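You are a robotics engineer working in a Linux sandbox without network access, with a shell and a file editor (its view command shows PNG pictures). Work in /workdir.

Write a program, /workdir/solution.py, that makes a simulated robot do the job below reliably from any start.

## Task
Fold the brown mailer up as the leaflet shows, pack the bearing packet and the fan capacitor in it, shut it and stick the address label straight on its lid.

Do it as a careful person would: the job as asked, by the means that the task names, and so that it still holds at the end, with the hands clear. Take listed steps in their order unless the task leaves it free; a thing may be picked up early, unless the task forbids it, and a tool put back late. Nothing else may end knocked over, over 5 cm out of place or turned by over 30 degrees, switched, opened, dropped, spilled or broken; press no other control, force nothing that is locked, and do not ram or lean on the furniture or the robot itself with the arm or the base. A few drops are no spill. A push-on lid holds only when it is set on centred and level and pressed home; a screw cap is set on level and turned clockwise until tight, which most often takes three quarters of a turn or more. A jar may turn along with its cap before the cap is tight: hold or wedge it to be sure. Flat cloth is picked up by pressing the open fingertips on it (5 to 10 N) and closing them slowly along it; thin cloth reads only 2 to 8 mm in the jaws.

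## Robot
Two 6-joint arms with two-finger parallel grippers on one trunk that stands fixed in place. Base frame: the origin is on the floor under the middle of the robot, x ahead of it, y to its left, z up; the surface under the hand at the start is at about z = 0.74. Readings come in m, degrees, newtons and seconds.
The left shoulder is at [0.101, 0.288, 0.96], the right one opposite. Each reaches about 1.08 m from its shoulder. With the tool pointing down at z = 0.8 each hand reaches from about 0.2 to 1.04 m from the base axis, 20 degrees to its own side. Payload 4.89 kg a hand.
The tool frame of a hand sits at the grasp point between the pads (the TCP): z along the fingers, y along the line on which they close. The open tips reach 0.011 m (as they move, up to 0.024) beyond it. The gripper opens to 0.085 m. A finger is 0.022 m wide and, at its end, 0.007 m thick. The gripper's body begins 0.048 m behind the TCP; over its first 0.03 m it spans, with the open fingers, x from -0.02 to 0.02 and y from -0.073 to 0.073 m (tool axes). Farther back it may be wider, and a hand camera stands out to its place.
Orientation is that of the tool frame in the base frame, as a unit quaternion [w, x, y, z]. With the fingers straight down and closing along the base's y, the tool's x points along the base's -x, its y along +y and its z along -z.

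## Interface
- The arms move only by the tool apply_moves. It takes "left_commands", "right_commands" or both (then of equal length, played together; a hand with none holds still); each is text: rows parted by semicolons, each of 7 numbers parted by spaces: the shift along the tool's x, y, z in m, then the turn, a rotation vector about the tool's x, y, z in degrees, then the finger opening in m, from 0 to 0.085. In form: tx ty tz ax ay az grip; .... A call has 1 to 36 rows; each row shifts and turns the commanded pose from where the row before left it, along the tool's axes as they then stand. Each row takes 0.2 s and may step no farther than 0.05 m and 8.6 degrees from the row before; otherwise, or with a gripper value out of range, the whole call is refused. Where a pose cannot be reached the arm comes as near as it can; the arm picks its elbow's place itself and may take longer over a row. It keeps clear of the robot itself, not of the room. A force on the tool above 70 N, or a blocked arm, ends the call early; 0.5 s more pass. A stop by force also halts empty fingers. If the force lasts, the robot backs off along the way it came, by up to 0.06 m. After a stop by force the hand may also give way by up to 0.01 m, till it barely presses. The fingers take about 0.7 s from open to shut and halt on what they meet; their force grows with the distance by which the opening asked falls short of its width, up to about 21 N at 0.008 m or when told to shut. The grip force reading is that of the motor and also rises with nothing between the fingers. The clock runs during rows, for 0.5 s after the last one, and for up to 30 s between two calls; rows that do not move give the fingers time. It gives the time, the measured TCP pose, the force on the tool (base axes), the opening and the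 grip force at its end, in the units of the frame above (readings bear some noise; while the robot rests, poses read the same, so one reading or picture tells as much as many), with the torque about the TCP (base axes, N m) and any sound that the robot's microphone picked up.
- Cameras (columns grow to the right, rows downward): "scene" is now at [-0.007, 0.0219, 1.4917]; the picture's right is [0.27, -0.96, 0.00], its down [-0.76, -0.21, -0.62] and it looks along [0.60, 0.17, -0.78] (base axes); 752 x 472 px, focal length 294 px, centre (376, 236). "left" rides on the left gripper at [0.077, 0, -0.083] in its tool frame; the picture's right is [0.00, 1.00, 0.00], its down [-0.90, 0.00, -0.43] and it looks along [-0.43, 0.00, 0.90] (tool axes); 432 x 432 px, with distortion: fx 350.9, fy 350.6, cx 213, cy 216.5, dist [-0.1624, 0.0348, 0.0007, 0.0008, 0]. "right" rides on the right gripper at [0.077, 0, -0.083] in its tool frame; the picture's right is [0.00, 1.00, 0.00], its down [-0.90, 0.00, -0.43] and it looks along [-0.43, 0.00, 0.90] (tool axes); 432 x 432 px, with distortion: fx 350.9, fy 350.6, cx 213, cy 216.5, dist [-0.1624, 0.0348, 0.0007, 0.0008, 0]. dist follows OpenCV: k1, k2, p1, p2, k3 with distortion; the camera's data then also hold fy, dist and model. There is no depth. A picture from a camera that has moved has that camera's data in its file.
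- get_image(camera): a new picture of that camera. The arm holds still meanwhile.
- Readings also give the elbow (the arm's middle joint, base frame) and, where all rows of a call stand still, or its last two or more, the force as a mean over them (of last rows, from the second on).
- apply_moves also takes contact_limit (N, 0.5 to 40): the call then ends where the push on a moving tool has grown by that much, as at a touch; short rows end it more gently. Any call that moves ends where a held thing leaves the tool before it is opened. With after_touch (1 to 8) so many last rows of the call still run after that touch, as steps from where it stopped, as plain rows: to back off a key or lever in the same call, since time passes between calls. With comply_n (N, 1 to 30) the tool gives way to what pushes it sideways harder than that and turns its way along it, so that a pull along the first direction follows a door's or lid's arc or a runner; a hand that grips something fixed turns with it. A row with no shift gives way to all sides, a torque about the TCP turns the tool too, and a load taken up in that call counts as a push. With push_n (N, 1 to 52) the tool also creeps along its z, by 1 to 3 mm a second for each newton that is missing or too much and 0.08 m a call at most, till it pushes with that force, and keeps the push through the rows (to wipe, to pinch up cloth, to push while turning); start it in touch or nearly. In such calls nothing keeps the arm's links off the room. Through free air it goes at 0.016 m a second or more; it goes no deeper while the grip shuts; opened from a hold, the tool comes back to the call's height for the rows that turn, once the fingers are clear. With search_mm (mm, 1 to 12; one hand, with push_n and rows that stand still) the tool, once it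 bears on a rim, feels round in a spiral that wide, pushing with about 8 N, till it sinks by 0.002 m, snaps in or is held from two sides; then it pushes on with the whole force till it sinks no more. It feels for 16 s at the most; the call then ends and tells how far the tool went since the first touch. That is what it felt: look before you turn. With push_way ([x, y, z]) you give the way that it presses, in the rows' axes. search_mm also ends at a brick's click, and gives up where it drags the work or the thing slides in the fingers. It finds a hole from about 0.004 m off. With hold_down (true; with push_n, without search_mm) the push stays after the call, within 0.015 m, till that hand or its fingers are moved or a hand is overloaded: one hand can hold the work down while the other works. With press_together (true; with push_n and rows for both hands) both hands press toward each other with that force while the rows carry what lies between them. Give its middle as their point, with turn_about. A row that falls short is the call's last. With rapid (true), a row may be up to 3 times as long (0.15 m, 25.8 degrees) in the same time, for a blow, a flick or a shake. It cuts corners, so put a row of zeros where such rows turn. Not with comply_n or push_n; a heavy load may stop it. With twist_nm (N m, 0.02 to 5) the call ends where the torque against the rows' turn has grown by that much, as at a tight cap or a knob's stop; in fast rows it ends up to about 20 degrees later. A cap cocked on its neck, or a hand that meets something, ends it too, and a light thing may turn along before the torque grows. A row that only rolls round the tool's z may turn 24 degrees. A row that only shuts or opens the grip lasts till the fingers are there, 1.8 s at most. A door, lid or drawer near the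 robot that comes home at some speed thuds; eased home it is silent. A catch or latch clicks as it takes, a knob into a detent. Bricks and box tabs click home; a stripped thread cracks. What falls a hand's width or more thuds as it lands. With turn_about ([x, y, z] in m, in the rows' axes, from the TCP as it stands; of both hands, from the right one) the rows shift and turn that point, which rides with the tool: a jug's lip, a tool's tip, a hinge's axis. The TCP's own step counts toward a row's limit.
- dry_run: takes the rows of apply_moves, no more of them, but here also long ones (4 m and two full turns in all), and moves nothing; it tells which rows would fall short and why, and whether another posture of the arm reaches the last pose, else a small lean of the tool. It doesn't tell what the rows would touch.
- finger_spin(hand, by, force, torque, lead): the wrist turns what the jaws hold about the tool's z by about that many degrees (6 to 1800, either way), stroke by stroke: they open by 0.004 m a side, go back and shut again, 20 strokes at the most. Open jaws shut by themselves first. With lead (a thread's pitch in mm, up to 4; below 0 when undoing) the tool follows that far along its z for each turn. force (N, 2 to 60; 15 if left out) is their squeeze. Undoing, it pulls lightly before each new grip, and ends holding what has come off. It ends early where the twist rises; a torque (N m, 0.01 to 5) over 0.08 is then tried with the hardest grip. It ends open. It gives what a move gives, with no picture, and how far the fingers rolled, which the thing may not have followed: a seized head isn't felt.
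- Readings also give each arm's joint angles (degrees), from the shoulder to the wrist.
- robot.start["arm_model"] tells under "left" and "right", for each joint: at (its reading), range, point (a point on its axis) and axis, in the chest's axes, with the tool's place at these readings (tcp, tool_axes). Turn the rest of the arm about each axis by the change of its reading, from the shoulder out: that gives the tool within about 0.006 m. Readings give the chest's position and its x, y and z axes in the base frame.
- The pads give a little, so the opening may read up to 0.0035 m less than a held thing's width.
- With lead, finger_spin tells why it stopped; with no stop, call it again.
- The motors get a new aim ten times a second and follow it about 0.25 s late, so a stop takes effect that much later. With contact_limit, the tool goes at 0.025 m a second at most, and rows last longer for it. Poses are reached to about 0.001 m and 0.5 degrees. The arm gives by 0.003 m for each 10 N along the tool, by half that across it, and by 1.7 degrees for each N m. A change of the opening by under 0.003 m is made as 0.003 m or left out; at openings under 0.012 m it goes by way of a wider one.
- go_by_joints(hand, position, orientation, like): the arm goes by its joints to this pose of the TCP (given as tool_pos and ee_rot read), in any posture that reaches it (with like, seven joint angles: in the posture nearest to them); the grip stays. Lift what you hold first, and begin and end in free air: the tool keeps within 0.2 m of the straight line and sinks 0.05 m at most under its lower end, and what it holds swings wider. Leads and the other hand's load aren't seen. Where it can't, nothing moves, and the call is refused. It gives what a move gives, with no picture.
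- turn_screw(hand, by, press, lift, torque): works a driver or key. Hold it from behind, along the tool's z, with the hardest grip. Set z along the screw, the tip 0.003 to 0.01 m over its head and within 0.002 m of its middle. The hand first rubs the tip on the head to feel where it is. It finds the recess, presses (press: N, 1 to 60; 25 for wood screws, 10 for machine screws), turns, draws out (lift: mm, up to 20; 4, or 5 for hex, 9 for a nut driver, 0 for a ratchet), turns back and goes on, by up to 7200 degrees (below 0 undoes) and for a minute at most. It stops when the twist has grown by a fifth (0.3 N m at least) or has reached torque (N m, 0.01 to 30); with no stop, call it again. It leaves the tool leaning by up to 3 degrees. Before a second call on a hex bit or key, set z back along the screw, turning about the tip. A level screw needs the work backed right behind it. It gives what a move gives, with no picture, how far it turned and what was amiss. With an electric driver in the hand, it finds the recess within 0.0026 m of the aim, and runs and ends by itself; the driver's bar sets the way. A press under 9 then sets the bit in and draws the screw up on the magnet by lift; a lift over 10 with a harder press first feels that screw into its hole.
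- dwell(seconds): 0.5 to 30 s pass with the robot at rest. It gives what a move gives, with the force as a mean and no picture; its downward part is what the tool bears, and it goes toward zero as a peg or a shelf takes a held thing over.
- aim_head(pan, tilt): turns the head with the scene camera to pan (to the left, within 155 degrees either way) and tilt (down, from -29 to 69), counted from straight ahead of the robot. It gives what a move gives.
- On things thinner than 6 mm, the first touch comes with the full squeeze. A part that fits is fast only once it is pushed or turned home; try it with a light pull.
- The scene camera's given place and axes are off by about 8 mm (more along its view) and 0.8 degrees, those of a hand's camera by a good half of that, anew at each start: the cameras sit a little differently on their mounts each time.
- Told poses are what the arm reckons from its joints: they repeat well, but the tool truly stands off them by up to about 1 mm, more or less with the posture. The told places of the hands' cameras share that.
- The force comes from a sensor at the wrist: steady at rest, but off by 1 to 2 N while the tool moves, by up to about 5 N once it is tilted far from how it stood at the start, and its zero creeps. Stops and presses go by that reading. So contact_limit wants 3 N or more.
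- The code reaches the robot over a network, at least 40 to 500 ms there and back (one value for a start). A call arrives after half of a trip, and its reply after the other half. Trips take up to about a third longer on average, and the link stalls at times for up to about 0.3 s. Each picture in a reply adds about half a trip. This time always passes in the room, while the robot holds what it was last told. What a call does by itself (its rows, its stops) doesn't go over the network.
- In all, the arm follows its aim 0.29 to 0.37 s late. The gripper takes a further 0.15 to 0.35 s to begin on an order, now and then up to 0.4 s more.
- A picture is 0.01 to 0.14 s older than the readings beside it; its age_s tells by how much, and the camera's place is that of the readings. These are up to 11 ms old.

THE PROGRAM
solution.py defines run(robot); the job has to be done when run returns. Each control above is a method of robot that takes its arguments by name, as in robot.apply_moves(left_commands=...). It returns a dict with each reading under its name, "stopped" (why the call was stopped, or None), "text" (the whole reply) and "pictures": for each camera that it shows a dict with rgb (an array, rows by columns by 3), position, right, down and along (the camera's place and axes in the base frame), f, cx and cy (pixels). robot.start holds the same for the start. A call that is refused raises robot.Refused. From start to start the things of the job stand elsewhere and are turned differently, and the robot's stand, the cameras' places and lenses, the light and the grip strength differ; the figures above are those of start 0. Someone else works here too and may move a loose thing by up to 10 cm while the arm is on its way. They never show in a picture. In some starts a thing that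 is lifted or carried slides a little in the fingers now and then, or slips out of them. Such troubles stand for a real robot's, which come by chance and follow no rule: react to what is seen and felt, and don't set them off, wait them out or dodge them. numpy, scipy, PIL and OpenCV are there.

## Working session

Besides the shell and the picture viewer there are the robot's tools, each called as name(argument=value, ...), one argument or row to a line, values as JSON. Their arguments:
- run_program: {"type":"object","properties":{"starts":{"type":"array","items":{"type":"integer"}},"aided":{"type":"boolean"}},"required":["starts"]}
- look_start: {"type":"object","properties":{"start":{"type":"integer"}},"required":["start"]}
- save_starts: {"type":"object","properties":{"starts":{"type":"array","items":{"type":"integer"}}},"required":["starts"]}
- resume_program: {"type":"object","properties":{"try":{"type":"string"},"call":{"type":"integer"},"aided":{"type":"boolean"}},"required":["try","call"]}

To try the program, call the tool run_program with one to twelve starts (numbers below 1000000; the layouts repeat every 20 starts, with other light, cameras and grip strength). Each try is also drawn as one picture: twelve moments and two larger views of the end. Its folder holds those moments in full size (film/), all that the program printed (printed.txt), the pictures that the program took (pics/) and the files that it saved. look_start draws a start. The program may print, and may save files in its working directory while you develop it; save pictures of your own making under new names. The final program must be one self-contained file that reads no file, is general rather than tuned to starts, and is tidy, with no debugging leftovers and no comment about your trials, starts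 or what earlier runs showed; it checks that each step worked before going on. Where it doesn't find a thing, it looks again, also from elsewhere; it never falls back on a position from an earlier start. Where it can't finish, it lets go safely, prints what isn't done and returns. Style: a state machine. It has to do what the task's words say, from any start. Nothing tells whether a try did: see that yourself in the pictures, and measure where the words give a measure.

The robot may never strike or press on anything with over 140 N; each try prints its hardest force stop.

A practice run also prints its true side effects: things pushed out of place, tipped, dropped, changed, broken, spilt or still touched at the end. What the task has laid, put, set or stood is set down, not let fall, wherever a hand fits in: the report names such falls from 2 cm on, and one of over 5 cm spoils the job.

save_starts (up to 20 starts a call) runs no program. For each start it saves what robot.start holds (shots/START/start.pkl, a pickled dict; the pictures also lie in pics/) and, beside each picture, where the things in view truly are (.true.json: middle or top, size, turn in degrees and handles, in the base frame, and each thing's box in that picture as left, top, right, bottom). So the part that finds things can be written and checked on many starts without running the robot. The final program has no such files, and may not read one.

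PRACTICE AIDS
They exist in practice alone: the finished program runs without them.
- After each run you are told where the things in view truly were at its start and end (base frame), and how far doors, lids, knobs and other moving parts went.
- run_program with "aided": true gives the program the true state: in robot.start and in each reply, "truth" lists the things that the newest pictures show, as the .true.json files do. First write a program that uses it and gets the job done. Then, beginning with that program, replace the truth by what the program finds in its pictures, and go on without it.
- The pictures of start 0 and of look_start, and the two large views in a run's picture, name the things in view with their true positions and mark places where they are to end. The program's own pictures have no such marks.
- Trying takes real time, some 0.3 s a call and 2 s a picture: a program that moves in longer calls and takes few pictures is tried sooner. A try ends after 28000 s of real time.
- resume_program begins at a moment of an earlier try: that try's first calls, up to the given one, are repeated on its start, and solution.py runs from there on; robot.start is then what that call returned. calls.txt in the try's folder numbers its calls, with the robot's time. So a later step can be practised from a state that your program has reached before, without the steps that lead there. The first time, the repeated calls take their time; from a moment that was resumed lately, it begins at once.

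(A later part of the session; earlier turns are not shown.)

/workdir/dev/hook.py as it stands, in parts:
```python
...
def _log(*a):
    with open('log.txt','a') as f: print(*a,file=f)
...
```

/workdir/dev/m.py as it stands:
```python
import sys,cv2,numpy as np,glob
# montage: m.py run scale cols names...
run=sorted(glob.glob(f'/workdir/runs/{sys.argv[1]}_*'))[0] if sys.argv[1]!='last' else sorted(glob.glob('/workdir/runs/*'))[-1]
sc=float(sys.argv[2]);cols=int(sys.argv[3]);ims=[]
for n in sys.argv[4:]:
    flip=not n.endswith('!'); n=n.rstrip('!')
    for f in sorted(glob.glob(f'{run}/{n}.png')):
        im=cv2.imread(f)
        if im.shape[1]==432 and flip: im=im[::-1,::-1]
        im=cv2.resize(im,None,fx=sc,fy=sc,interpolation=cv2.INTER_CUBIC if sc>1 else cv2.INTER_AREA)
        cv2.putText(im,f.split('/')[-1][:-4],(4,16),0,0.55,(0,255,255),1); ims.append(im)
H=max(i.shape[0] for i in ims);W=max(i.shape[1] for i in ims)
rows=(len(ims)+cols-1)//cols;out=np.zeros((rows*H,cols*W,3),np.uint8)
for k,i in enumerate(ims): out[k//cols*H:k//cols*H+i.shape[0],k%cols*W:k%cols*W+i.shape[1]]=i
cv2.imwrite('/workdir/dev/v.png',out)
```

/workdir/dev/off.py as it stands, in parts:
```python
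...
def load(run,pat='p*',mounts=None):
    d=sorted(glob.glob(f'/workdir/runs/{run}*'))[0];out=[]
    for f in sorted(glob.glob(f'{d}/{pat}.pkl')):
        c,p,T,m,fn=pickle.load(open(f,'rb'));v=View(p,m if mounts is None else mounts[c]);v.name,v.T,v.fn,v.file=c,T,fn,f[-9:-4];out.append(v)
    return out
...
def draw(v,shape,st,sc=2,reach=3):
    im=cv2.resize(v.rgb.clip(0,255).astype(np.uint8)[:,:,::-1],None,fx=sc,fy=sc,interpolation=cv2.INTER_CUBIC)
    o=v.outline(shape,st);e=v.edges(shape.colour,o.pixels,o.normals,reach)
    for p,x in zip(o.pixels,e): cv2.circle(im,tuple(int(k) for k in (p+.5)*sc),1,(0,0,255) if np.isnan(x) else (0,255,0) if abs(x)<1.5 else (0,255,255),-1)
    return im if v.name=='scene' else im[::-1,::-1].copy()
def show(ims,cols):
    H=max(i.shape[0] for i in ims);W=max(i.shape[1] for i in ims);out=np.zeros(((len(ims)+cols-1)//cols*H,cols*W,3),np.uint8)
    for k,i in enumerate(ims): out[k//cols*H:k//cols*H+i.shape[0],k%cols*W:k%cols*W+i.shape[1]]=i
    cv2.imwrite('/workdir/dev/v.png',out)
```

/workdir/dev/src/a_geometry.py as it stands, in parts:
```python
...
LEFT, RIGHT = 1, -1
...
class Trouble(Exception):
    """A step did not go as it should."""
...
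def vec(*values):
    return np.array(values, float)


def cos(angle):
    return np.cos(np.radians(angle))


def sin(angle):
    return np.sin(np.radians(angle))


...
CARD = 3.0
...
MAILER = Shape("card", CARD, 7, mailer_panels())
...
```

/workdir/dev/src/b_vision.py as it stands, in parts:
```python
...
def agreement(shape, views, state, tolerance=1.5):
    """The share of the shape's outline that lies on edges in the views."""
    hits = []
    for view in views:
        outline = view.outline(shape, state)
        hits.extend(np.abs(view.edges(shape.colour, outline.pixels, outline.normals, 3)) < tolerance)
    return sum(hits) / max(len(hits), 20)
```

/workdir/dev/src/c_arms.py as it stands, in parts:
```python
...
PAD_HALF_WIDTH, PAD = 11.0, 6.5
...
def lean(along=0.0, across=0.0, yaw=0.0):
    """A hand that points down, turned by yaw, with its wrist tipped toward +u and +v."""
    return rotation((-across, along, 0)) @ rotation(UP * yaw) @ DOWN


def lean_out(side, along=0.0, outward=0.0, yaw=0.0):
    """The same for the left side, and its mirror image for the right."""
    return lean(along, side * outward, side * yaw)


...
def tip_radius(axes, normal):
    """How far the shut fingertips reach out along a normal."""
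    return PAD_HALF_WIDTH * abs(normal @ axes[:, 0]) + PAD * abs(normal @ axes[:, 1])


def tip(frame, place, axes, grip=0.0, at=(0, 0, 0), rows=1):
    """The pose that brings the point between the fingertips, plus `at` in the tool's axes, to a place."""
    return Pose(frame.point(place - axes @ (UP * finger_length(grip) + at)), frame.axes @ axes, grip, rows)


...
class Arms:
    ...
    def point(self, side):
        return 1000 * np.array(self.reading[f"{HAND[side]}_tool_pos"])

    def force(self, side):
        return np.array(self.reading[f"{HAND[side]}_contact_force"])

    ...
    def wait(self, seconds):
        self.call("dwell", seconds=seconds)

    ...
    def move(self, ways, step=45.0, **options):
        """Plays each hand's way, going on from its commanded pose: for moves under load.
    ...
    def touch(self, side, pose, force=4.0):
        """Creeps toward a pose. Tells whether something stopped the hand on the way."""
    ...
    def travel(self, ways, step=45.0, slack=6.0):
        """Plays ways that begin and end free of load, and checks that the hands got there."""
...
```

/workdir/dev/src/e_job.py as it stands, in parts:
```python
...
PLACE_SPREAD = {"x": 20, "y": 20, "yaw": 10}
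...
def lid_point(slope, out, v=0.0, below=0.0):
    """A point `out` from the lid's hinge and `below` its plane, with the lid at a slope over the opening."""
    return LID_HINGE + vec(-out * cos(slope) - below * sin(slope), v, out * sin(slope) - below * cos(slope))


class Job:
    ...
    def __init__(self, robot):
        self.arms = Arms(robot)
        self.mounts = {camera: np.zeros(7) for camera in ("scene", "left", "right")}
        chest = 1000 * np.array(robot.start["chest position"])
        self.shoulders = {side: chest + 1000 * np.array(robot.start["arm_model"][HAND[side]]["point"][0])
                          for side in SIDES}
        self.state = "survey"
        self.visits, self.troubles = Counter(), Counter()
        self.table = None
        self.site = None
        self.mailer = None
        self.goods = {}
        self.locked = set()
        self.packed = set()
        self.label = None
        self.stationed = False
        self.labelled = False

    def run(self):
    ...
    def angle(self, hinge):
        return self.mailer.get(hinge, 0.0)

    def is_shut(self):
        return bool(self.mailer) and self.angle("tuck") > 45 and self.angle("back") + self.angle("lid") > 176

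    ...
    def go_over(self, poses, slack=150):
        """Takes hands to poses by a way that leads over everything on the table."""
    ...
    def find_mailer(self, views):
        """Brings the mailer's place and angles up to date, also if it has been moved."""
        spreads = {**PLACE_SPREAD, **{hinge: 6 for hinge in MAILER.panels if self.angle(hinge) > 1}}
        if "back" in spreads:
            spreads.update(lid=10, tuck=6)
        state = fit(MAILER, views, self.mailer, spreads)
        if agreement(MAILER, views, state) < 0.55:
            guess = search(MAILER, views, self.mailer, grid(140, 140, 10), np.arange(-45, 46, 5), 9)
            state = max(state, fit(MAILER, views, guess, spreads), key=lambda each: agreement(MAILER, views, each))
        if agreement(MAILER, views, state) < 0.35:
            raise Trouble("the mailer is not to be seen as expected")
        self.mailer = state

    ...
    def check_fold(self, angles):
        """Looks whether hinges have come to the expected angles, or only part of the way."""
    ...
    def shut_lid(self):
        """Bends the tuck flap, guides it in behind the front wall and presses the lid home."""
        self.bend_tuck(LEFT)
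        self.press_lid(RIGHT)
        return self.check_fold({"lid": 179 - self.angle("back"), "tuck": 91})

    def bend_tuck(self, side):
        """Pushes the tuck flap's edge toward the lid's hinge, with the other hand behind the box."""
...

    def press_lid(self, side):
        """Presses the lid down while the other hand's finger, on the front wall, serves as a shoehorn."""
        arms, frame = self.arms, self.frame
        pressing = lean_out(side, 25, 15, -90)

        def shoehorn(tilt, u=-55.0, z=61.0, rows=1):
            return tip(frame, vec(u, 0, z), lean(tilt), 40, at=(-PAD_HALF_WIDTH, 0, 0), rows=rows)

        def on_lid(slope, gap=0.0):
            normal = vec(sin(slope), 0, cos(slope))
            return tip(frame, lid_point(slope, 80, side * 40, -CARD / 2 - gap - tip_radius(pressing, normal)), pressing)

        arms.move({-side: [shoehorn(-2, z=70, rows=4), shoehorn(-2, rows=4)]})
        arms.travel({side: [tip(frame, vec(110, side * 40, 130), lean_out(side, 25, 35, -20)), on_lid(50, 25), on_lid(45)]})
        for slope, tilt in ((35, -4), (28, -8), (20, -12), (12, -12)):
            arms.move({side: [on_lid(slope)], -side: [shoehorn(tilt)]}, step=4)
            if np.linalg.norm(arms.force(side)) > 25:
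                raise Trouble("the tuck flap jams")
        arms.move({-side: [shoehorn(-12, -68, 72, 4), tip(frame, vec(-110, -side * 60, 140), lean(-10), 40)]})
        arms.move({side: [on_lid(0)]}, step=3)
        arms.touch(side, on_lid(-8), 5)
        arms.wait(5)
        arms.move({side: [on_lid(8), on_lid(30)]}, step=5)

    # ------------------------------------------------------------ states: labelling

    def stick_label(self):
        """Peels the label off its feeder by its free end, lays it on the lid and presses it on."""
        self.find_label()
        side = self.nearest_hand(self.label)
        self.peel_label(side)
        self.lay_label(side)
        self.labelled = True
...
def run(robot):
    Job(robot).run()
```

resume_program(
  try="043_start4",
  call=246,
  aided=true,
)

```text
start 4: the program ran to its end; ended at 865 s after 105 calls; force stops 0; side effects: none; picture: runs/044_start4/film.png
truly, at the start (base frame, m): brown mailer middle [0.741, 0.093, 0.741], turned -165.0 degrees; bearing packet middle [0.665, 0.408, 0.749], turned -1.0 degrees; brown mailer inside top [0.742, 0.089, 0.743], turned -165.0 degrees; fan capacitor middle [0.781, 0.328, 0.749], turned 121.0 degrees; address label middle [0.806, -0.261, 0.81], turned -127.0 degrees; brown mailer right lid wing middle [0.683, -0.115, 0.741], turned to 0.0 degrees (shut 90.0, open 0.0); brown mailer right back ear middle [0.647, -0.028, 0.741], turned to 0.0 degrees (shut 90.0, open 0.0); brown mailer right inner wall middle [0.548, 0.041, 0.741], turned to -0.0 degrees (shut 90.0, open 0.0); brown mailer right wall top middle [0.581, 0.05, 0.741], turned to 0.0 degrees (shut 90.0, open 0.0); brown mailer lid middle [0.789, -0.085, 0.741], turned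 to -0.0 degrees (shut 90.0, open 0.0); brown mailer right outer wall middle [0.615, 0.059, 0.741], turned to -0.0 degrees (shut 90.0, open 0.0); brown mailer tuck flap middle [0.812, -0.17, 0.741], turned to -0.0 degrees (shut 90.0, open 0.0); brown mailer back wall middle [0.765, 0.003, 0.741], turned to -0.0 degrees (shut 90.0, open 0.0); label feeder middle [0.85, -0.294, 0.792], turned -127.0 degrees; brown mailer right front ear middle [0.598, 0.149, 0.741], turned to -0.0 degrees (shut 90.0, open 0.0); brown mailer left lid wing middle [0.896, -0.057, 0.741], turned to 0.0 degrees (shut 90.0, open 0.0)
truly, at the end (base frame, m): address label middle [0.806, -0.261, 0.81], turned -127.0 degrees; brown mailer left wall top middle [0.638, 0.183, 0.805], turned to 82.2 degrees (shut 90.0, open 0.0)
truly, parts that move: brown mailer right lid wing turns from 90 (shut) to 0 (open) degrees: 0 at the start, 0 to 94.3 on the way, 89 at the end; brown mailer right back ear turns from 90 (shut) to 0 (open) degrees: 0 at the start, -30.4 to 143.8 on the way, 89.6 at the end; brown mailer right inner wall turns from 90 (shut) to 0 (open) degrees: -0 at the start, -0 to 109.4 on the way, 95 at the end; brown mailer right wall top turns from 90 (shut) to 0 (open) degrees: 0 at the start, 0 to 99.7 on the way, 84.4 at the end; brown mailer lid turns from 90 (shut) to 0 (open) degrees: -0 at the start, -1.4 to 91 on the way, 91 at the end; brown mailer right outer wall turns from 90 (shut) to 0 (open) degrees: -0 at the start, -0.2 to 90.4 on the way, 89.6 at the end; brown mailer tuck flap turns from 90 (shut) to 0 (open) degrees: -0 at the start, -0.1 to 109.5 on the way, 88.6 at the end; brown mailer back wall turns from 90 (shut) to 0 (open) degrees: -0 at the start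, -0.5 to 148.8 on the way, 91.2 at the end
shut_lid: the left hand did not reach its place
shut_lid: the left hand did not reach its place
shut_lid: the left hand did not reach its place
shut_lid: the left hand did not reach its place
shut_lid: the left hand did not reach its place
Gave up at 'shut_lid'. Not done: shutting, labelling.
```

```bash
cd /workdir; dev/l '.' 044 | head -62 | cut -c1-230
```

```text
== 044_start4
STATE pack call 246
#247 [600] stand_aside:852 r:-159.2,-534.5,290.3 F=-1,0,0 w=85.0 | eRB=90 Ri=96 Rt=83 Ro=90 B=89 eRF=90 wL=8 F=89 eLF=90 Lo=90 Lt=81 eLB=90 Li=98 mailer@637,16,1,-90,0 packet@668,37,12,1,0 capacitor@611,-7,12,90,0 feeder@850,-294,
#248 [603] look_into_box:1283 l:9.6,-0.1,224.3 F=-1,1,-1 w=84.7
STATE inspect call 249
#250 [608] view_mailer:862 l:15.6,168.9,313.7 F=-0,-0,0 w=84.7 r:15.8,-169.6,312.8 F=-0,-0,0 w=85.0
   SEEN agree=0.80 depth=83.5 y=16 yaw=0.7 err -0.3,-0.2,0.7 Li=95/98 eLF=83/90 eLB=84/90 wL=0/8 eRF=82/90 eRB=83/90
STATE move_box call 253
#254 [614] move_box:1246 l:-5.3,94.0,89.9 F=-1,-0,1 w=33.9 r:-4.7,-94.8,90.6 F=-1,-0,1 w=34.3
   SEEN agree=0.71 depth=84.8 y=17 yaw=0.5 err 0.9,1.5,0.5 F=86/89 B=94/89 lid=-7/-1 Lo=93/90 Li=95/98 wL=0/8 eRF=83/90 eRB=81/90
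#258 [620] move_box:1248 l:-5.4,95.0,35.4 F=-1,0,-0 w=33.9 r:-5.4,-95.0,35.4 F=-1,0,1 w=34.3
#259 [622] move_box:1249 l:-5.5,95.3,34.7 F=-1,1,-0 w=9.5 r:-5.4,-95.4,35.2 F=-0,-1,1 w=9.5 | packet@668,39,13,1,0
#260 [628] move_box:1254 l:-5.1,166.9,36.5 F=-2,2,6 w=9.5 r:-5.6,-23.7,35.3 F=-1,-1,-1 w=9.5 | mailer@636,89,2,-90,0 packet@667,110,12,1,0 capacitor@610,66,13,91,0
#261 [631] move_box:1255 l:-5.0,166.9,37.7 F=-1,1,1 w=34.3 r:-5.6,-23.7,36.3 F=-1,-0,1 w=34.3
#262 [633] move_box:1258 l:-5.8,95.6,116.1 F=-1,0,-0 w=34.3 r:-5.8,-95.1,116.4 F=-0,0,0 w=34.3
STATE inspect call 262
#263 [638] view_mailer:862 l:15.1,168.5,313.9 F=-1,-0,0 w=85.0 r:14.9,-169.4,313.9 F=-0,0,0 w=85.0
   SEEN agree=0.80 depth=83.4 y=88 yaw=1.1 err 0.2,-1.2,1.1 lid=-4/-1 Li=95/98 eLF=85/90 eLB=86/90 wL=0/8 eRF=85/90 eRB=85/90
STATE fold_wings call 266
#267 [641] fold_wings:1398 l:67.6,117.7,214.9 F=-0,0,0 w=29.7 r:66.6,-116.9,214.9 F=-0,0,1 w=30.4
#268 [643] fold_wings:1399 l:64.3,117.4,144.3 F=-1,1,0 w=29.7 r:64.5,-116.9,143.6 F=-1,0,1 w=30.4
#269 [646] fold_wings:1400 l:64.3,117.6,143.3 F=-2,0,0 w=2.8 r:64.3,-117.0,143.2 F=-1,-0,1 w=2.8 | wR=3 wL=3 capacitor@612,66,13,91,0
#270 [651] fold_wings:1403 l:35.2,84.8,144.8 F=-0,0,0 w=2.8 r:35.6,-84.4,144.7 F=-1,-0,1 w=2.8 | wR=94 wL=95 mailer@638,89,2,-89,0
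#271 [655] fold_wings:1405 l:-21.5,86.4,82.4 F=1,1,4 w=2.8 r:-21.4,-87.1,83.5 F=2,-0,4 w=2.8 | wR=90 wL=91 capacitor@607,65,13,90,0
#272 [662] fold_wings:1407
#273 [665] fold_wings:1408 l:-88.1,86.7,126.1 F=2,1,4 w=14.0 r:-88.4,-86.9,125.6 F=-0,-1,1 w=14.0 | wR=87 wL=88
#274 [668] fold_wings:1409 l:-79.8,170.2,199.6 F=1,0,2 r:-79.8,-169.9,200.5 F=0,0,1
#275 [672] view_mailer:862 l:15.4,168.5,313.3 F=-0,-0,0 w=85.0 r:15.1,-169.9,313.4 F=-0,0,0 w=85.0 | lid=40
   SEEN agree=0.74 depth=85.2 y=87 yaw=1.2 err 0.0,-1.1,0.2 tuck=-6/-0 eLF=82/90 eLB=86/90 eRF=86/90 eRB=86/90
STATE shut_lid call 278
#279 [678] bend_tuck:1430 l:-110.2,61.2,260.2 F=-1,1,-0 w=39.9 r:60.6,-169.6,199.5 F=0,0,1 | B=91
#280 [681] bend_tuck:1432 l:-75.5,-1.2,207.0 F=-1,3,-2 w=39.9 r:74.4,-0.2,55.8 F=1,-0,0
#281 [683] bend_tuck:1438 l:-73.6,-1.3,205.0 F=-1,2,-2 w=39.9
#282 [684] bend_tuck:1438 l:-72.7,-1.1,203.5 F=0,1,-2 w=39.9
#283 [685] bend_tuck:1438 l:-71.7,-1.1,202.2 F=-0,2,-2 w=39.9
#284 [686] bend_tuck:1438 l:-71.6,-1.0,201.4 F=-1,2,-2 w=39.9
#285 [688] bend_tuck:1438 l:-70.7,-1.2,200.5 F=-3,2,2 w=39.9
#286 [689] bend_tuck:1438 l:-70.8,-1.3,199.8 F=-4,3,4 w=39.9
#287 [697] bend_tuck:1444 l:-59.5,-1.8,72.8 F=-3,1,2 w=39.9 | lid=49 tuck=110 mailer@639,87,1,-89,0
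#288 [701] bend_tuck:1446
#289 [703] press_lid:1460 l:-66.3,-2.1,63.4 F=-3,-0,5 w=39.9 | tuck=102
#290 [707] press_lid:1461 l:-66.1,-2.1,63.3 F=-2,0,5 w=39.9 r:10.9,-39.9,125.8 F=0,0,0
#291 [709] press_lid:1463 l:-66.3,-1.8,62.7 F=-3,-0,6 w=39.9 r:3.4,-40.0,119.2 F=6,1,6
#292 [711] press_lid:1463 l:-66.0,-2.3,62.4 F=-4,0,7 w=39.9 r:-3.7,-40.1,110.1 F=3,-2,8 | lid=56 tuck=106
#293 [712] press_lid:1463 l:-65.7,-2.1,62.2 F=-2,1,8 w=39.9 r:-9.2,-40.1,99.5 F=1,-1,6 | lid=65
#294 [714] press_lid:1463 l:-65.8,-2.1,62.2 F=-2,0,8 w=39.9 r:-12.9,-40.1,90.1 F=1,0,7 | lid=73
#295 [716] press_lid:1466 l:-109.9,58.8,140.5 F=-1,-1,0 w=39.9 | tuck=101
#296 [719] press_lid:1467 r:-15.7,-40.0,73.7 F=1,1,3 | lid=86 tuck=94
#297 [722] press_lid:1468 r:-17.4,-40.1,66.8 F=-0,0,3 STOP stopped in row 12 (right hand): the force on the tool changed by as mu | wR=89 lid=91 tuck=89
#298 [728] press_lid:1469
#299 [731] press_lid:1470 r:-4.3,-39.3,107.5 F=-0,0,-1
#300 [735] view_mailer:862 l:15.1,169.1,313.2 F=-1,1,0 w=85.0 r:15.8,-170.3,314.3 F=-0,0,0 w=85.0
   SEEN agree=0.78 depth=87.1 y=86 yaw=1.3 err 0.9,-0.5,0.3 lid=83/91 tuck=82/89 eLF=82/90 eLB=84/90 eRF=86/90 eRB=85/90
STATE shut_lid call 303
#304 [742] bend_tuck:1430 l:-110.1,60.6,260.1 F=-1,0,-0 w=40.3 r:60.8,-170.2,199.8 F=0,1,1
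#305 [746] bend_tuck:1432 l:-100.0,0.1,-13.2 F=-49,1,-10 w=40.9 r:74.0,-0.5,54.7 F=1,0,0
TROUBLE shut_lid the left hand did not reach its place
#306 [748] loosen:817 l:-99.6,2.0,-13.7 F=-47,4,-15 w=55.3 r:74.4,-0.2,55.0 F=1,0,-0 w=14.0
#307 [750] loosen:818 l:-83.3,0.7,27.3 F=-1,0,2 w=54.9 r:74.4,-0.0,84.4 F=1,0,-0 w=14.0
#308 [755] stand_aside:852 l:-149.7,436.9,289.4 F=-1,-1,-1 w=85.0 r:-174.9,-602.0,291.3 F=-0,1,0 w=84.7
STATE inspect call 308
#309 [760] view_mailer:862 l:13.8,169.0,314.5 F=-1,-0,0 w=85.0 r:16.3,-169.2,314.0 F=-0,0,0 w=84.7
```

```bash
cd /workdir; cat > /tmp/t2.py <<'E'
exec(open('/workdir/dev/off.py').read())
vs=load('044','p030[123]')
d=pickle.load(open('/workdir/runs/044_start4/state_0303_shut_lid.pk','rb'))[0]
st=d['mailer'];print({k:round(float(x),1) for k,x in st.items()})
st2={**st,'lid':91,'tuck':89,'back':90}
ims=[draw(v,MAILER,s,2) for s in (st,st2) for v in vs[1:]]
print(agreement(MAILER,vs,st),agreement(MAILER,vs,st2))
show([i[200:800,150:850] for i in ims],2)
E
python3 /tmp/t2.py
```

```text
{'x': 639.9, 'y': 86.5, 'yaw': 1.3, 'back': 92.9, 'lid': 82.6, 'tuck': 81.7, 'front': 87.8, ('front ear', 1): 82.0, ('back ear', 1): 84.1, ('front ear', -1): 85.9, ('back ear', -1): 85.2, ('outer', 1): 90.8, ('top', 1): 82.3, ('inner', 1): 95.0, ('outer', -1): 91.5, ('top', -1): 82.9, ('inner', -1): 95.0, ('wing', 1): 87.2, ('wing', -1): 87.5}
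0.7770204479065238 0.7812113720642769
```

View /workdir/dev/v.png

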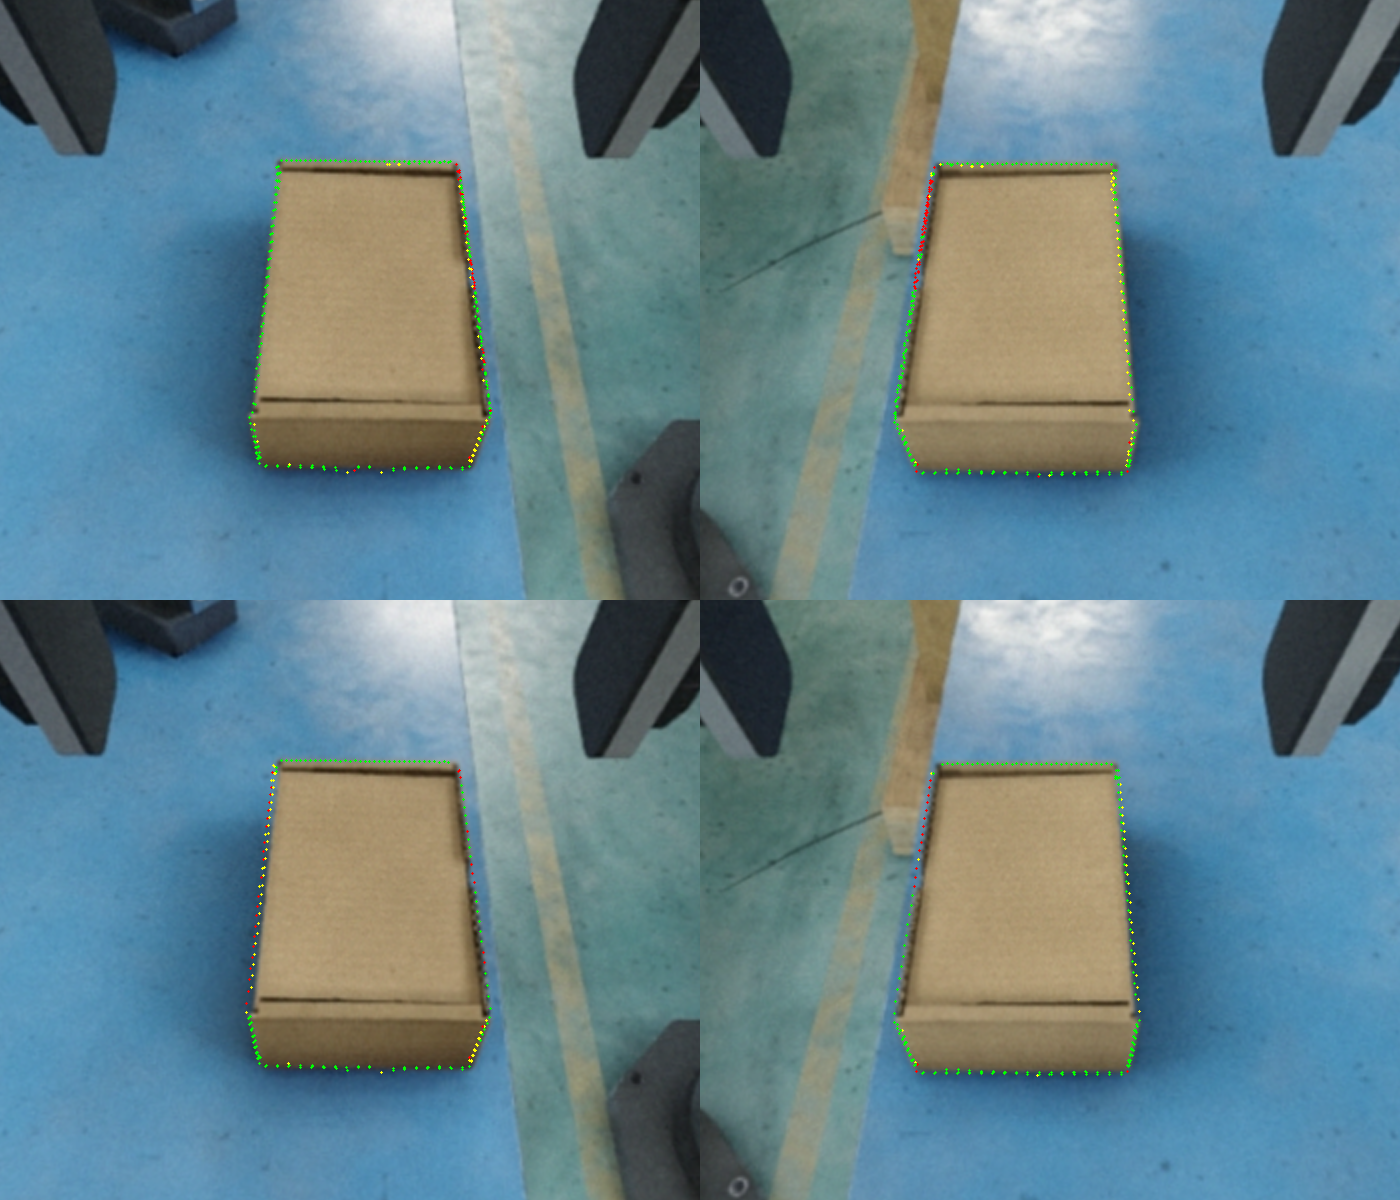

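```bash
cd /workdir; python3 - <<'E'
p='dev/src/e_job.py';s=open(p).read()
s=s.replace('''        return bool(self.mailer) and self.angle("tuck") > 45 and self.angle("back") + self.angle("lid") > 176''',
'''        return self.pressed_home and self.angle("tuck") > 65 and self.slope < 12''')
s=s.replace('''        self.stationed = False
        self.labelled''','''        self.stationed = False
        self.pressed_home = False
        self.labelled''')
s=s.replace('''        self.bend_tuck(LEFT)
        self.press_lid(RIGHT)
        return self.check_fold({"lid": 179 - self.angle("back"), "tuck": 91})
''','''        if self.slope > 28:
            self.bend_tuck(LEFT)
            self.guide_tuck(RIGHT)
        else:
            self.go_over({RIGHT: self.on_lid(RIGHT, 40)})
        self.press_lid(RIGHT)
        return self.check_fold({"lid": 180 - self.angle("back"), "tuck": 90})

    def on_lid(self, side, slope, gap=0.0):
        axes, normal = lean_out(side, 25, 15, -90), vec(sin(slope), 0, cos(slope))
        return tip(self.frame, lid_point(slope, 80, side * 40, -CARD / 2 - gap - tip_radius(axes, normal)), axes)
''')
a=s.index('    def press_lid(self');b=s.index('    # ------------------------------------------------------------ states: labelling')
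s=s[:a]+'''    def guide_tuck(self, side):
        """Lowers the lid while the other hand's finger, on the front wall, serves as a shoehorn."""
        arms, frame = self.arms, self.frame

        def shoehorn(tilt, u=-55.0, z=61.0, rows=1):
            return tip(frame, vec(u, 0, z), lean(tilt), 40, at=(-PAD_HALF_WIDTH, 0, 0), rows=rows)

        arms.move({-side: [shoehorn(-2, z=70, rows=4), shoehorn(-2, rows=4)]})
        arms.travel({side: [tip(frame, vec(110, side * 40, 130), lean_out(side, 25, 35, -20)),
                            self.on_lid(side, 50, 25), self.on_lid(side, 45)]})
        for slope, tilt in ((35, -4), (28, -8), (20, -12), (12, -12)):
            arms.move({side: [self.on_lid(side, slope)], -side: [shoehorn(tilt)]}, step=4)
            if np.linalg.norm(arms.force(side)) > 25:
                raise Trouble("the tuck flap jams")
        arms.move({-side: [shoehorn(-12, -68, 72, 4), tip(frame, vec(-110, -side * 60, 140), lean(-10), 40)]})

    def press_lid(self, side):
        """Presses the lid down till it stops, and feels whether that is level with the walls."""
        arms = self.arms
        arms.move({side: [self.on_lid(side, slope) for slope in (12, 6, 2)]}, step=3)
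        arms.touch(side, self.on_lid(side, -8), 6)
        self.pressed_home = arms.point(side)[2] < self.on_lid(side, 2).point[2]
        arms.wait(5)
        arms.move({side: [self.on_lid(side, 8), self.on_lid(side, 30)]}, step=5)

'''+s[b:]
s=s.replace('''        if "back" in spreads:
            spreads.update(lid=10, tuck=6)
''','''        if "back" in spreads:
            spreads.update(lid=10, tuck=6)
        if self.is_shut():
            spreads = PLACE_SPREAD
            self.mailer.update(front=90, back=90, lid=90, tuck=90)
''')
open(p,'w').write(s)
E
cat > dev/x.py <<'E'
CALL=303
def experiment(j):
    j.pressed_home=True
    j.state='inspect';j.run();_log('END',j.state,dict(j.visits),dict(j.troubles))
E
dev/mk runs/044_start4/state_0303_shut_lid.pk dev/x.py
```

```text
(no output)
```

resume_program(
  try="044_start4",
  call=303,
  aided=true,
)

```text
start 4: the program ran to its end; ended at 839 s after 40 calls; force stops 0; side effects: none; picture: runs/045_start4/film.png
truly, at the start (base frame, m): brown mailer middle [0.741, 0.093, 0.741], turned -165.0 degrees; bearing packet middle [0.665, 0.408, 0.749], turned -1.0 degrees; brown mailer inside top [0.742, 0.089, 0.743], turned -165.0 degrees; fan capacitor middle [0.781, 0.328, 0.749], turned 121.0 degrees; address label middle [0.806, -0.261, 0.81], turned -127.0 degrees; brown mailer right lid wing middle [0.683, -0.115, 0.741], turned to 0.0 degrees (shut 90.0, open 0.0); brown mailer right back ear middle [0.647, -0.028, 0.741], turned to 0.0 degrees (shut 90.0, open 0.0); brown mailer right inner wall middle [0.548, 0.041, 0.741], turned to -0.0 degrees (shut 90.0, open 0.0); brown mailer right wall top middle [0.581, 0.05, 0.741], turned to 0.0 degrees (shut 90.0, open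 0.0); brown mailer lid middle [0.789, -0.085, 0.741], turned to -0.0 degrees (shut 90.0, open 0.0); brown mailer right outer wall middle [0.615, 0.059, 0.741], turned to -0.0 degrees (shut 90.0, open 0.0); brown mailer tuck flap middle [0.812, -0.17, 0.741], turned to -0.0 degrees (shut 90.0, open 0.0); brown mailer back wall middle [0.765, 0.003, 0.741], turned to -0.0 degrees (shut 90.0, open 0.0); label feeder middle [0.85, -0.294, 0.792], turned -127.0 degrees; brown mailer right front ear middle [0.598, 0.149, 0.741], turned to -0.0 degrees (shut 90.0, open 0.0); brown mailer left lid wing middle [0.896, -0.057, 0.741], turned to 0.0 degrees (shut 90.0, open 0.0)
truly, at the end (base frame, m): address label middle [0.642, 0.065, 0.804], turned -89.0 degrees; brown mailer left wall top middle [0.638, 0.182, 0.805], turned to 82.3 degrees (shut 90.0, open 0.0)
truly, parts that move: brown mailer right lid wing turns from 90 (shut) to 0 (open) degrees: 0 at the start, 0 to 94.2 on the way, 89 at the end; brown mailer right back ear turns from 90 (shut) to 0 (open) degrees: 0 at the start, 0 to 0 on the way, 0 at the end; brown mailer right inner wall turns from 90 (shut) to 0 (open) degrees: -0 at the start, -0 to 96.6 on the way, 94.8 at the end; brown mailer right wall top turns from 90 (shut) to 0 (open) degrees: 0 at the start, 0 to 84.6 on the way, 84.6 at the end; brown mailer lid turns from 90 (shut) to 0 (open) degrees: -0 at the start, -1.4 to 91.1 on the way, 91.1 at the end; brown mailer right outer wall turns from 90 (shut) to 0 (open) degrees: -0 at the start, -0 to 89.9 on the way, 89.6 at the end; brown mailer tuck flap turns from 90 (shut) to 0 (open) degrees: -0 at the start, -0.1 to 109.1 on the way, 88.4 at the end; brown mailer back wall turns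 from 90 (shut) to 0 (open) degrees: -0 at the start, -0 to 91.2 on the way, 91.1 at the end
```

```bash
cd /workdir; dev/l '.' | head -62 | cut -c1-200
```

```text
== 045_start4
STATE inspect call 303
#304 [738] view_mailer:863 l:15.1,168.5,313.5 F=-0,0,0 w=85.0 r:14.6,-169.8,314.2 F=0,0,0 w=85.0 | wR=89 eRB=90 Ri=95 Rt=84 lid=91 Ro=90 tuck=89 B=91 eRF=90 wL=89 F=89 eLF=90 Lo=90 Lt=82 eLB=90 Li=97 
   SEEN agree=0.80 depth=85.8 y=86 yaw=1.4 err -1.4,-0.8,0.4 eLF=82/90 eLB=84/90 eRF=86/90 eRB=85/90
STATE stick_label call 307
#308 [744] look_for_label:924 r:98.1,-349.5,275.2 F=-1,1,0 w=85.0
   SEEN find_label address label 806.1,-260.3,-36.4 err 0.1,0.7,0.6
#310 [749] peel_label:1503 r:87.6,-295.3,129.8 F=-1,-1,2 w=34.3
#311 [752] peel_label:1504 r:136.2,-333.2,75.3 F=-1,-0,1 w=34.3
#312 [758] peel_label:1505 r:137.3,-334.0,77.8 F=1,-2,6 | label@807,-262,78,-127,0
#313 [763] peel_label:1506 r:112.3,-313.9,159.8 F=-1,-1,1 | label@777,-239,141,-127,37
#314 [767] lay_label:1518 l:-0.1,69.3,204.0 F=1,0,0 w=85.0 r:6.8,-21.4,126.7 F=-0,0,2 | label@669,66,108,-89,37
#318 [772] lay_label:1520 r:-24.4,-21.3,75.4 F=1,-0,2 | label@644,65,74,-89,2
#319 [774] lay_label:1521 l:24.7,-21.4,77.8 F=-0,1,-0
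#320 [778] lay_label:1522 l:25.0,-20.5,67.8 F=-0,-0,2 STOP stopped in row 14 (left hand): the force on the tool changed by as muc | label@644,65,74,-89,6
#321 [783] lay_label:1523 r:-86.7,-21.2,101.2 F=0,-0,1 w=8.0 | label@641,65,64,-89,2
#322 [785] lay_label:1524 l:24.9,-20.7,97.4 F=-1,1,0
#323 [790] stand_aside:853 r:-174.3,-602.2,288.4 F=0,1,1 w=85.0
STATE press_label call 323
#324 [795] press_label:1530 l:30.3,-20.5,90.0 F=-0,-0,0 w=25.9
#325 [797] press_label:1532 l:30.6,-21.3,76.0 F=-0,1,0 w=25.9
#326 [801] press_label:1533 l:30.0,-21.3,64.7 F=0,1,1 w=25.9 STOP stopped in row 16 (left hand): the force on the tool changed by as muc
#327 [802] press_label:1534 l:29.7,-21.1,76.3 F=-1,-1,-0 w=25.9
#328 [804] press_label:1532 l:10.1,-21.1,76.4 F=-0,-0,0 w=25.9
#329 [808] press_label:1533 l:10.3,-21.3,63.6 F=-0,0,0 w=25.9 STOP stopped in row 17 (left hand): the force on the tool changed by as muc
#330 [810] press_label:1534 l:10.0,-21.5,75.8 F=-0,-1,-0 w=25.9
#331 [812] press_label:1532 l:-10.3,-20.2,75.8 F=0,-1,0 w=25.9
#332 [816] press_label:1533 l:-9.6,-21.9,63.1 F=0,-1,1 w=25.9 STOP stopped in row 18 (left hand): the force on the tool changed by as muc
#333 [818] press_label:1534 l:-9.8,-21.9,74.8 F=0,-0,-0 w=25.9
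#334 [819] press_label:1532 l:-30.0,-21.3,76.0 F=-1,-0,0 w=25.9
#335 [824] press_label:1533 l:-30.2,-21.5,62.5 F=-1,-0,2 w=25.9 STOP stopped in row 18 (left hand): the force on the tool changed by as muc
#336 [825] press_label:1534 l:-30.0,-21.4,73.8 F=-0,-0,-0 w=25.9
#337 [830] view_mailer:863 l:14.2,169.6,314.7 F=-1,-0,0 w=85.0 r:14.8,-169.5,312.3 F=0,-0,1 w=85.0
   SEEN agree=0.78 depth=84.6 y=86 yaw=1.4 err -2.6,-0.7,0.4 eLF=82/90 eLB=84/90 eRF=86/90 eRB=85/90
#341 [833] loosen:818 l:15.3,169.4,314.7 F=0,0,-0 w=85.0 r:16.1,-169.7,312.3 F=0,-0,1 w=85.0
#342 [835] loosen:819 l:15.1,169.4,344.1 F=0,-1,-0 w=85.0 r:16.6,-169.7,342.9 F=-0,0,0 w=85.0
#343 [839] stand_aside:853 l:-146.2,437.8,289.6 F=-1,-0,0 w=85.0 r:-173.8,-602.0,290.2 F=0,0,1 w=85.0
END done {'survey': 1, 'bring_to_edge': 2, 'inspect': 6, 'fold_back_wall': 1, 'fold_front_wall': 1, 'fold_ears': 2, 'fold_side_wall': 2, 'move_box': 2, 'pack': 4, 'fold_wings': 1, 'shut_lid': 1, 'stic
```

```bash
cd /workdir; python3 dev/m.py 045 1.4 3 p0309 p0315 p0316 p0317 p0339 p0340; ls dev/*.png
```

```text
dev/ov0.png
dev/ov1.png
dev/v.png
dev/v1.png
```

View /workdir/dev/v.png

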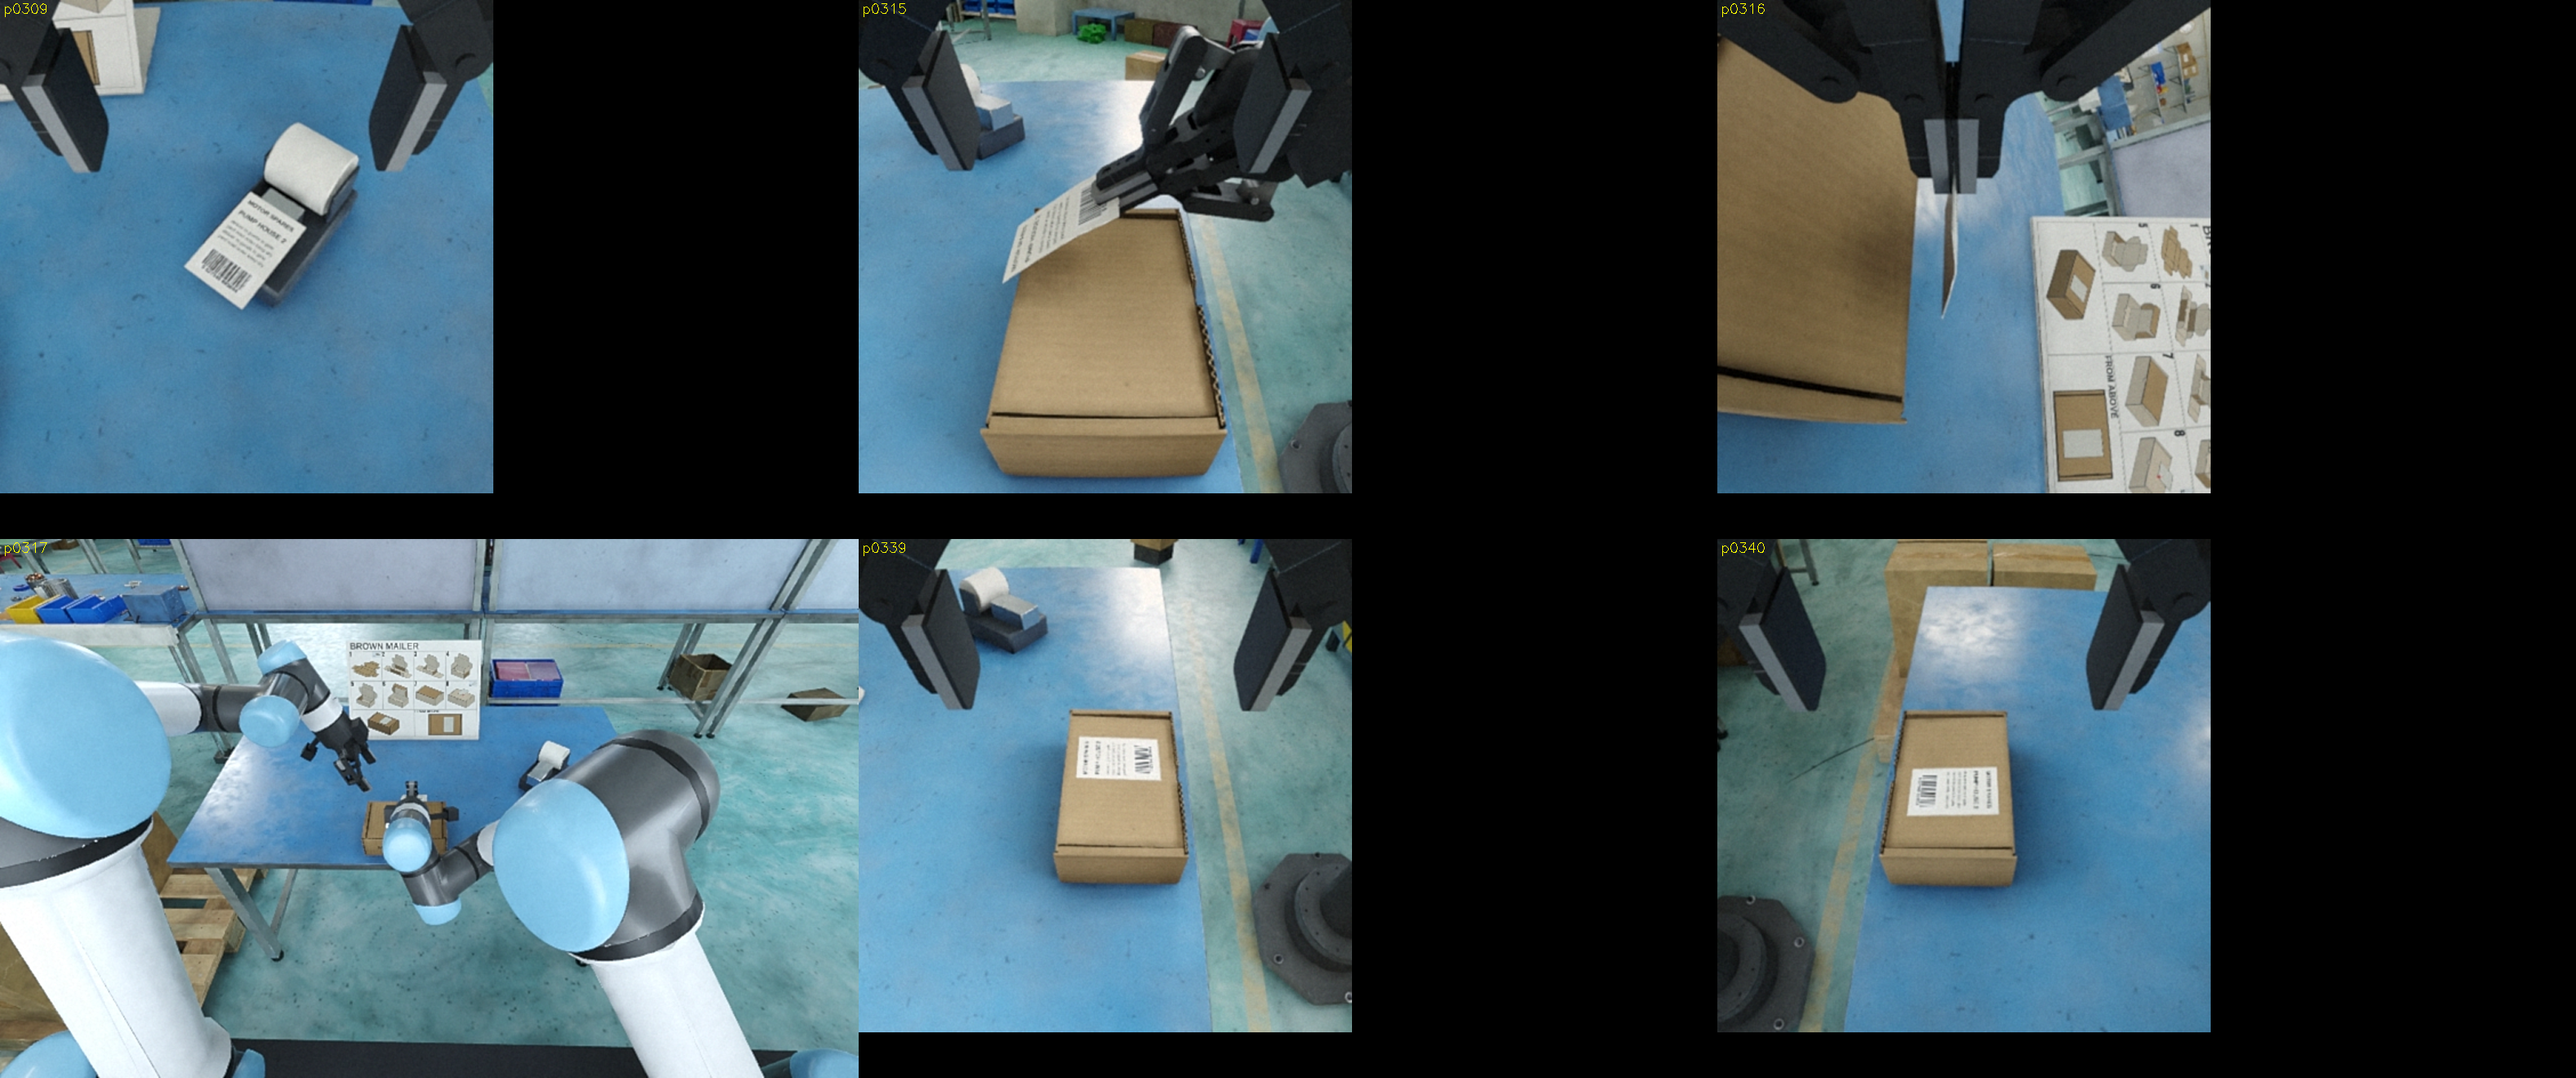

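```bash
cd /workdir; ls runs/0{01,02,03,04}*/ | head -40
```

```text
runs/002_start1/:
pics

runs/003_start0/:
calls.txt
film
film.png
leaf.pkl
leaf.png
pics
printed.txt
solution.py
top.pkl
top.png
top0.pkl
top0.png
top1.pkl
top1.png
top2.pkl
top2.png

runs/004_start0/:
calls.txt
f0.pkl
f0.png
f1.pkl
f1.png
f2.pkl
f2.png
film
film.png
leaf0.pkl
leaf0.png
leaf1.pkl
leaf1.png
leaf2.pkl
leaf2.png
pics
printed.txt
solution.pyls: cannot access 'runs/001*/': No such file or directory
```

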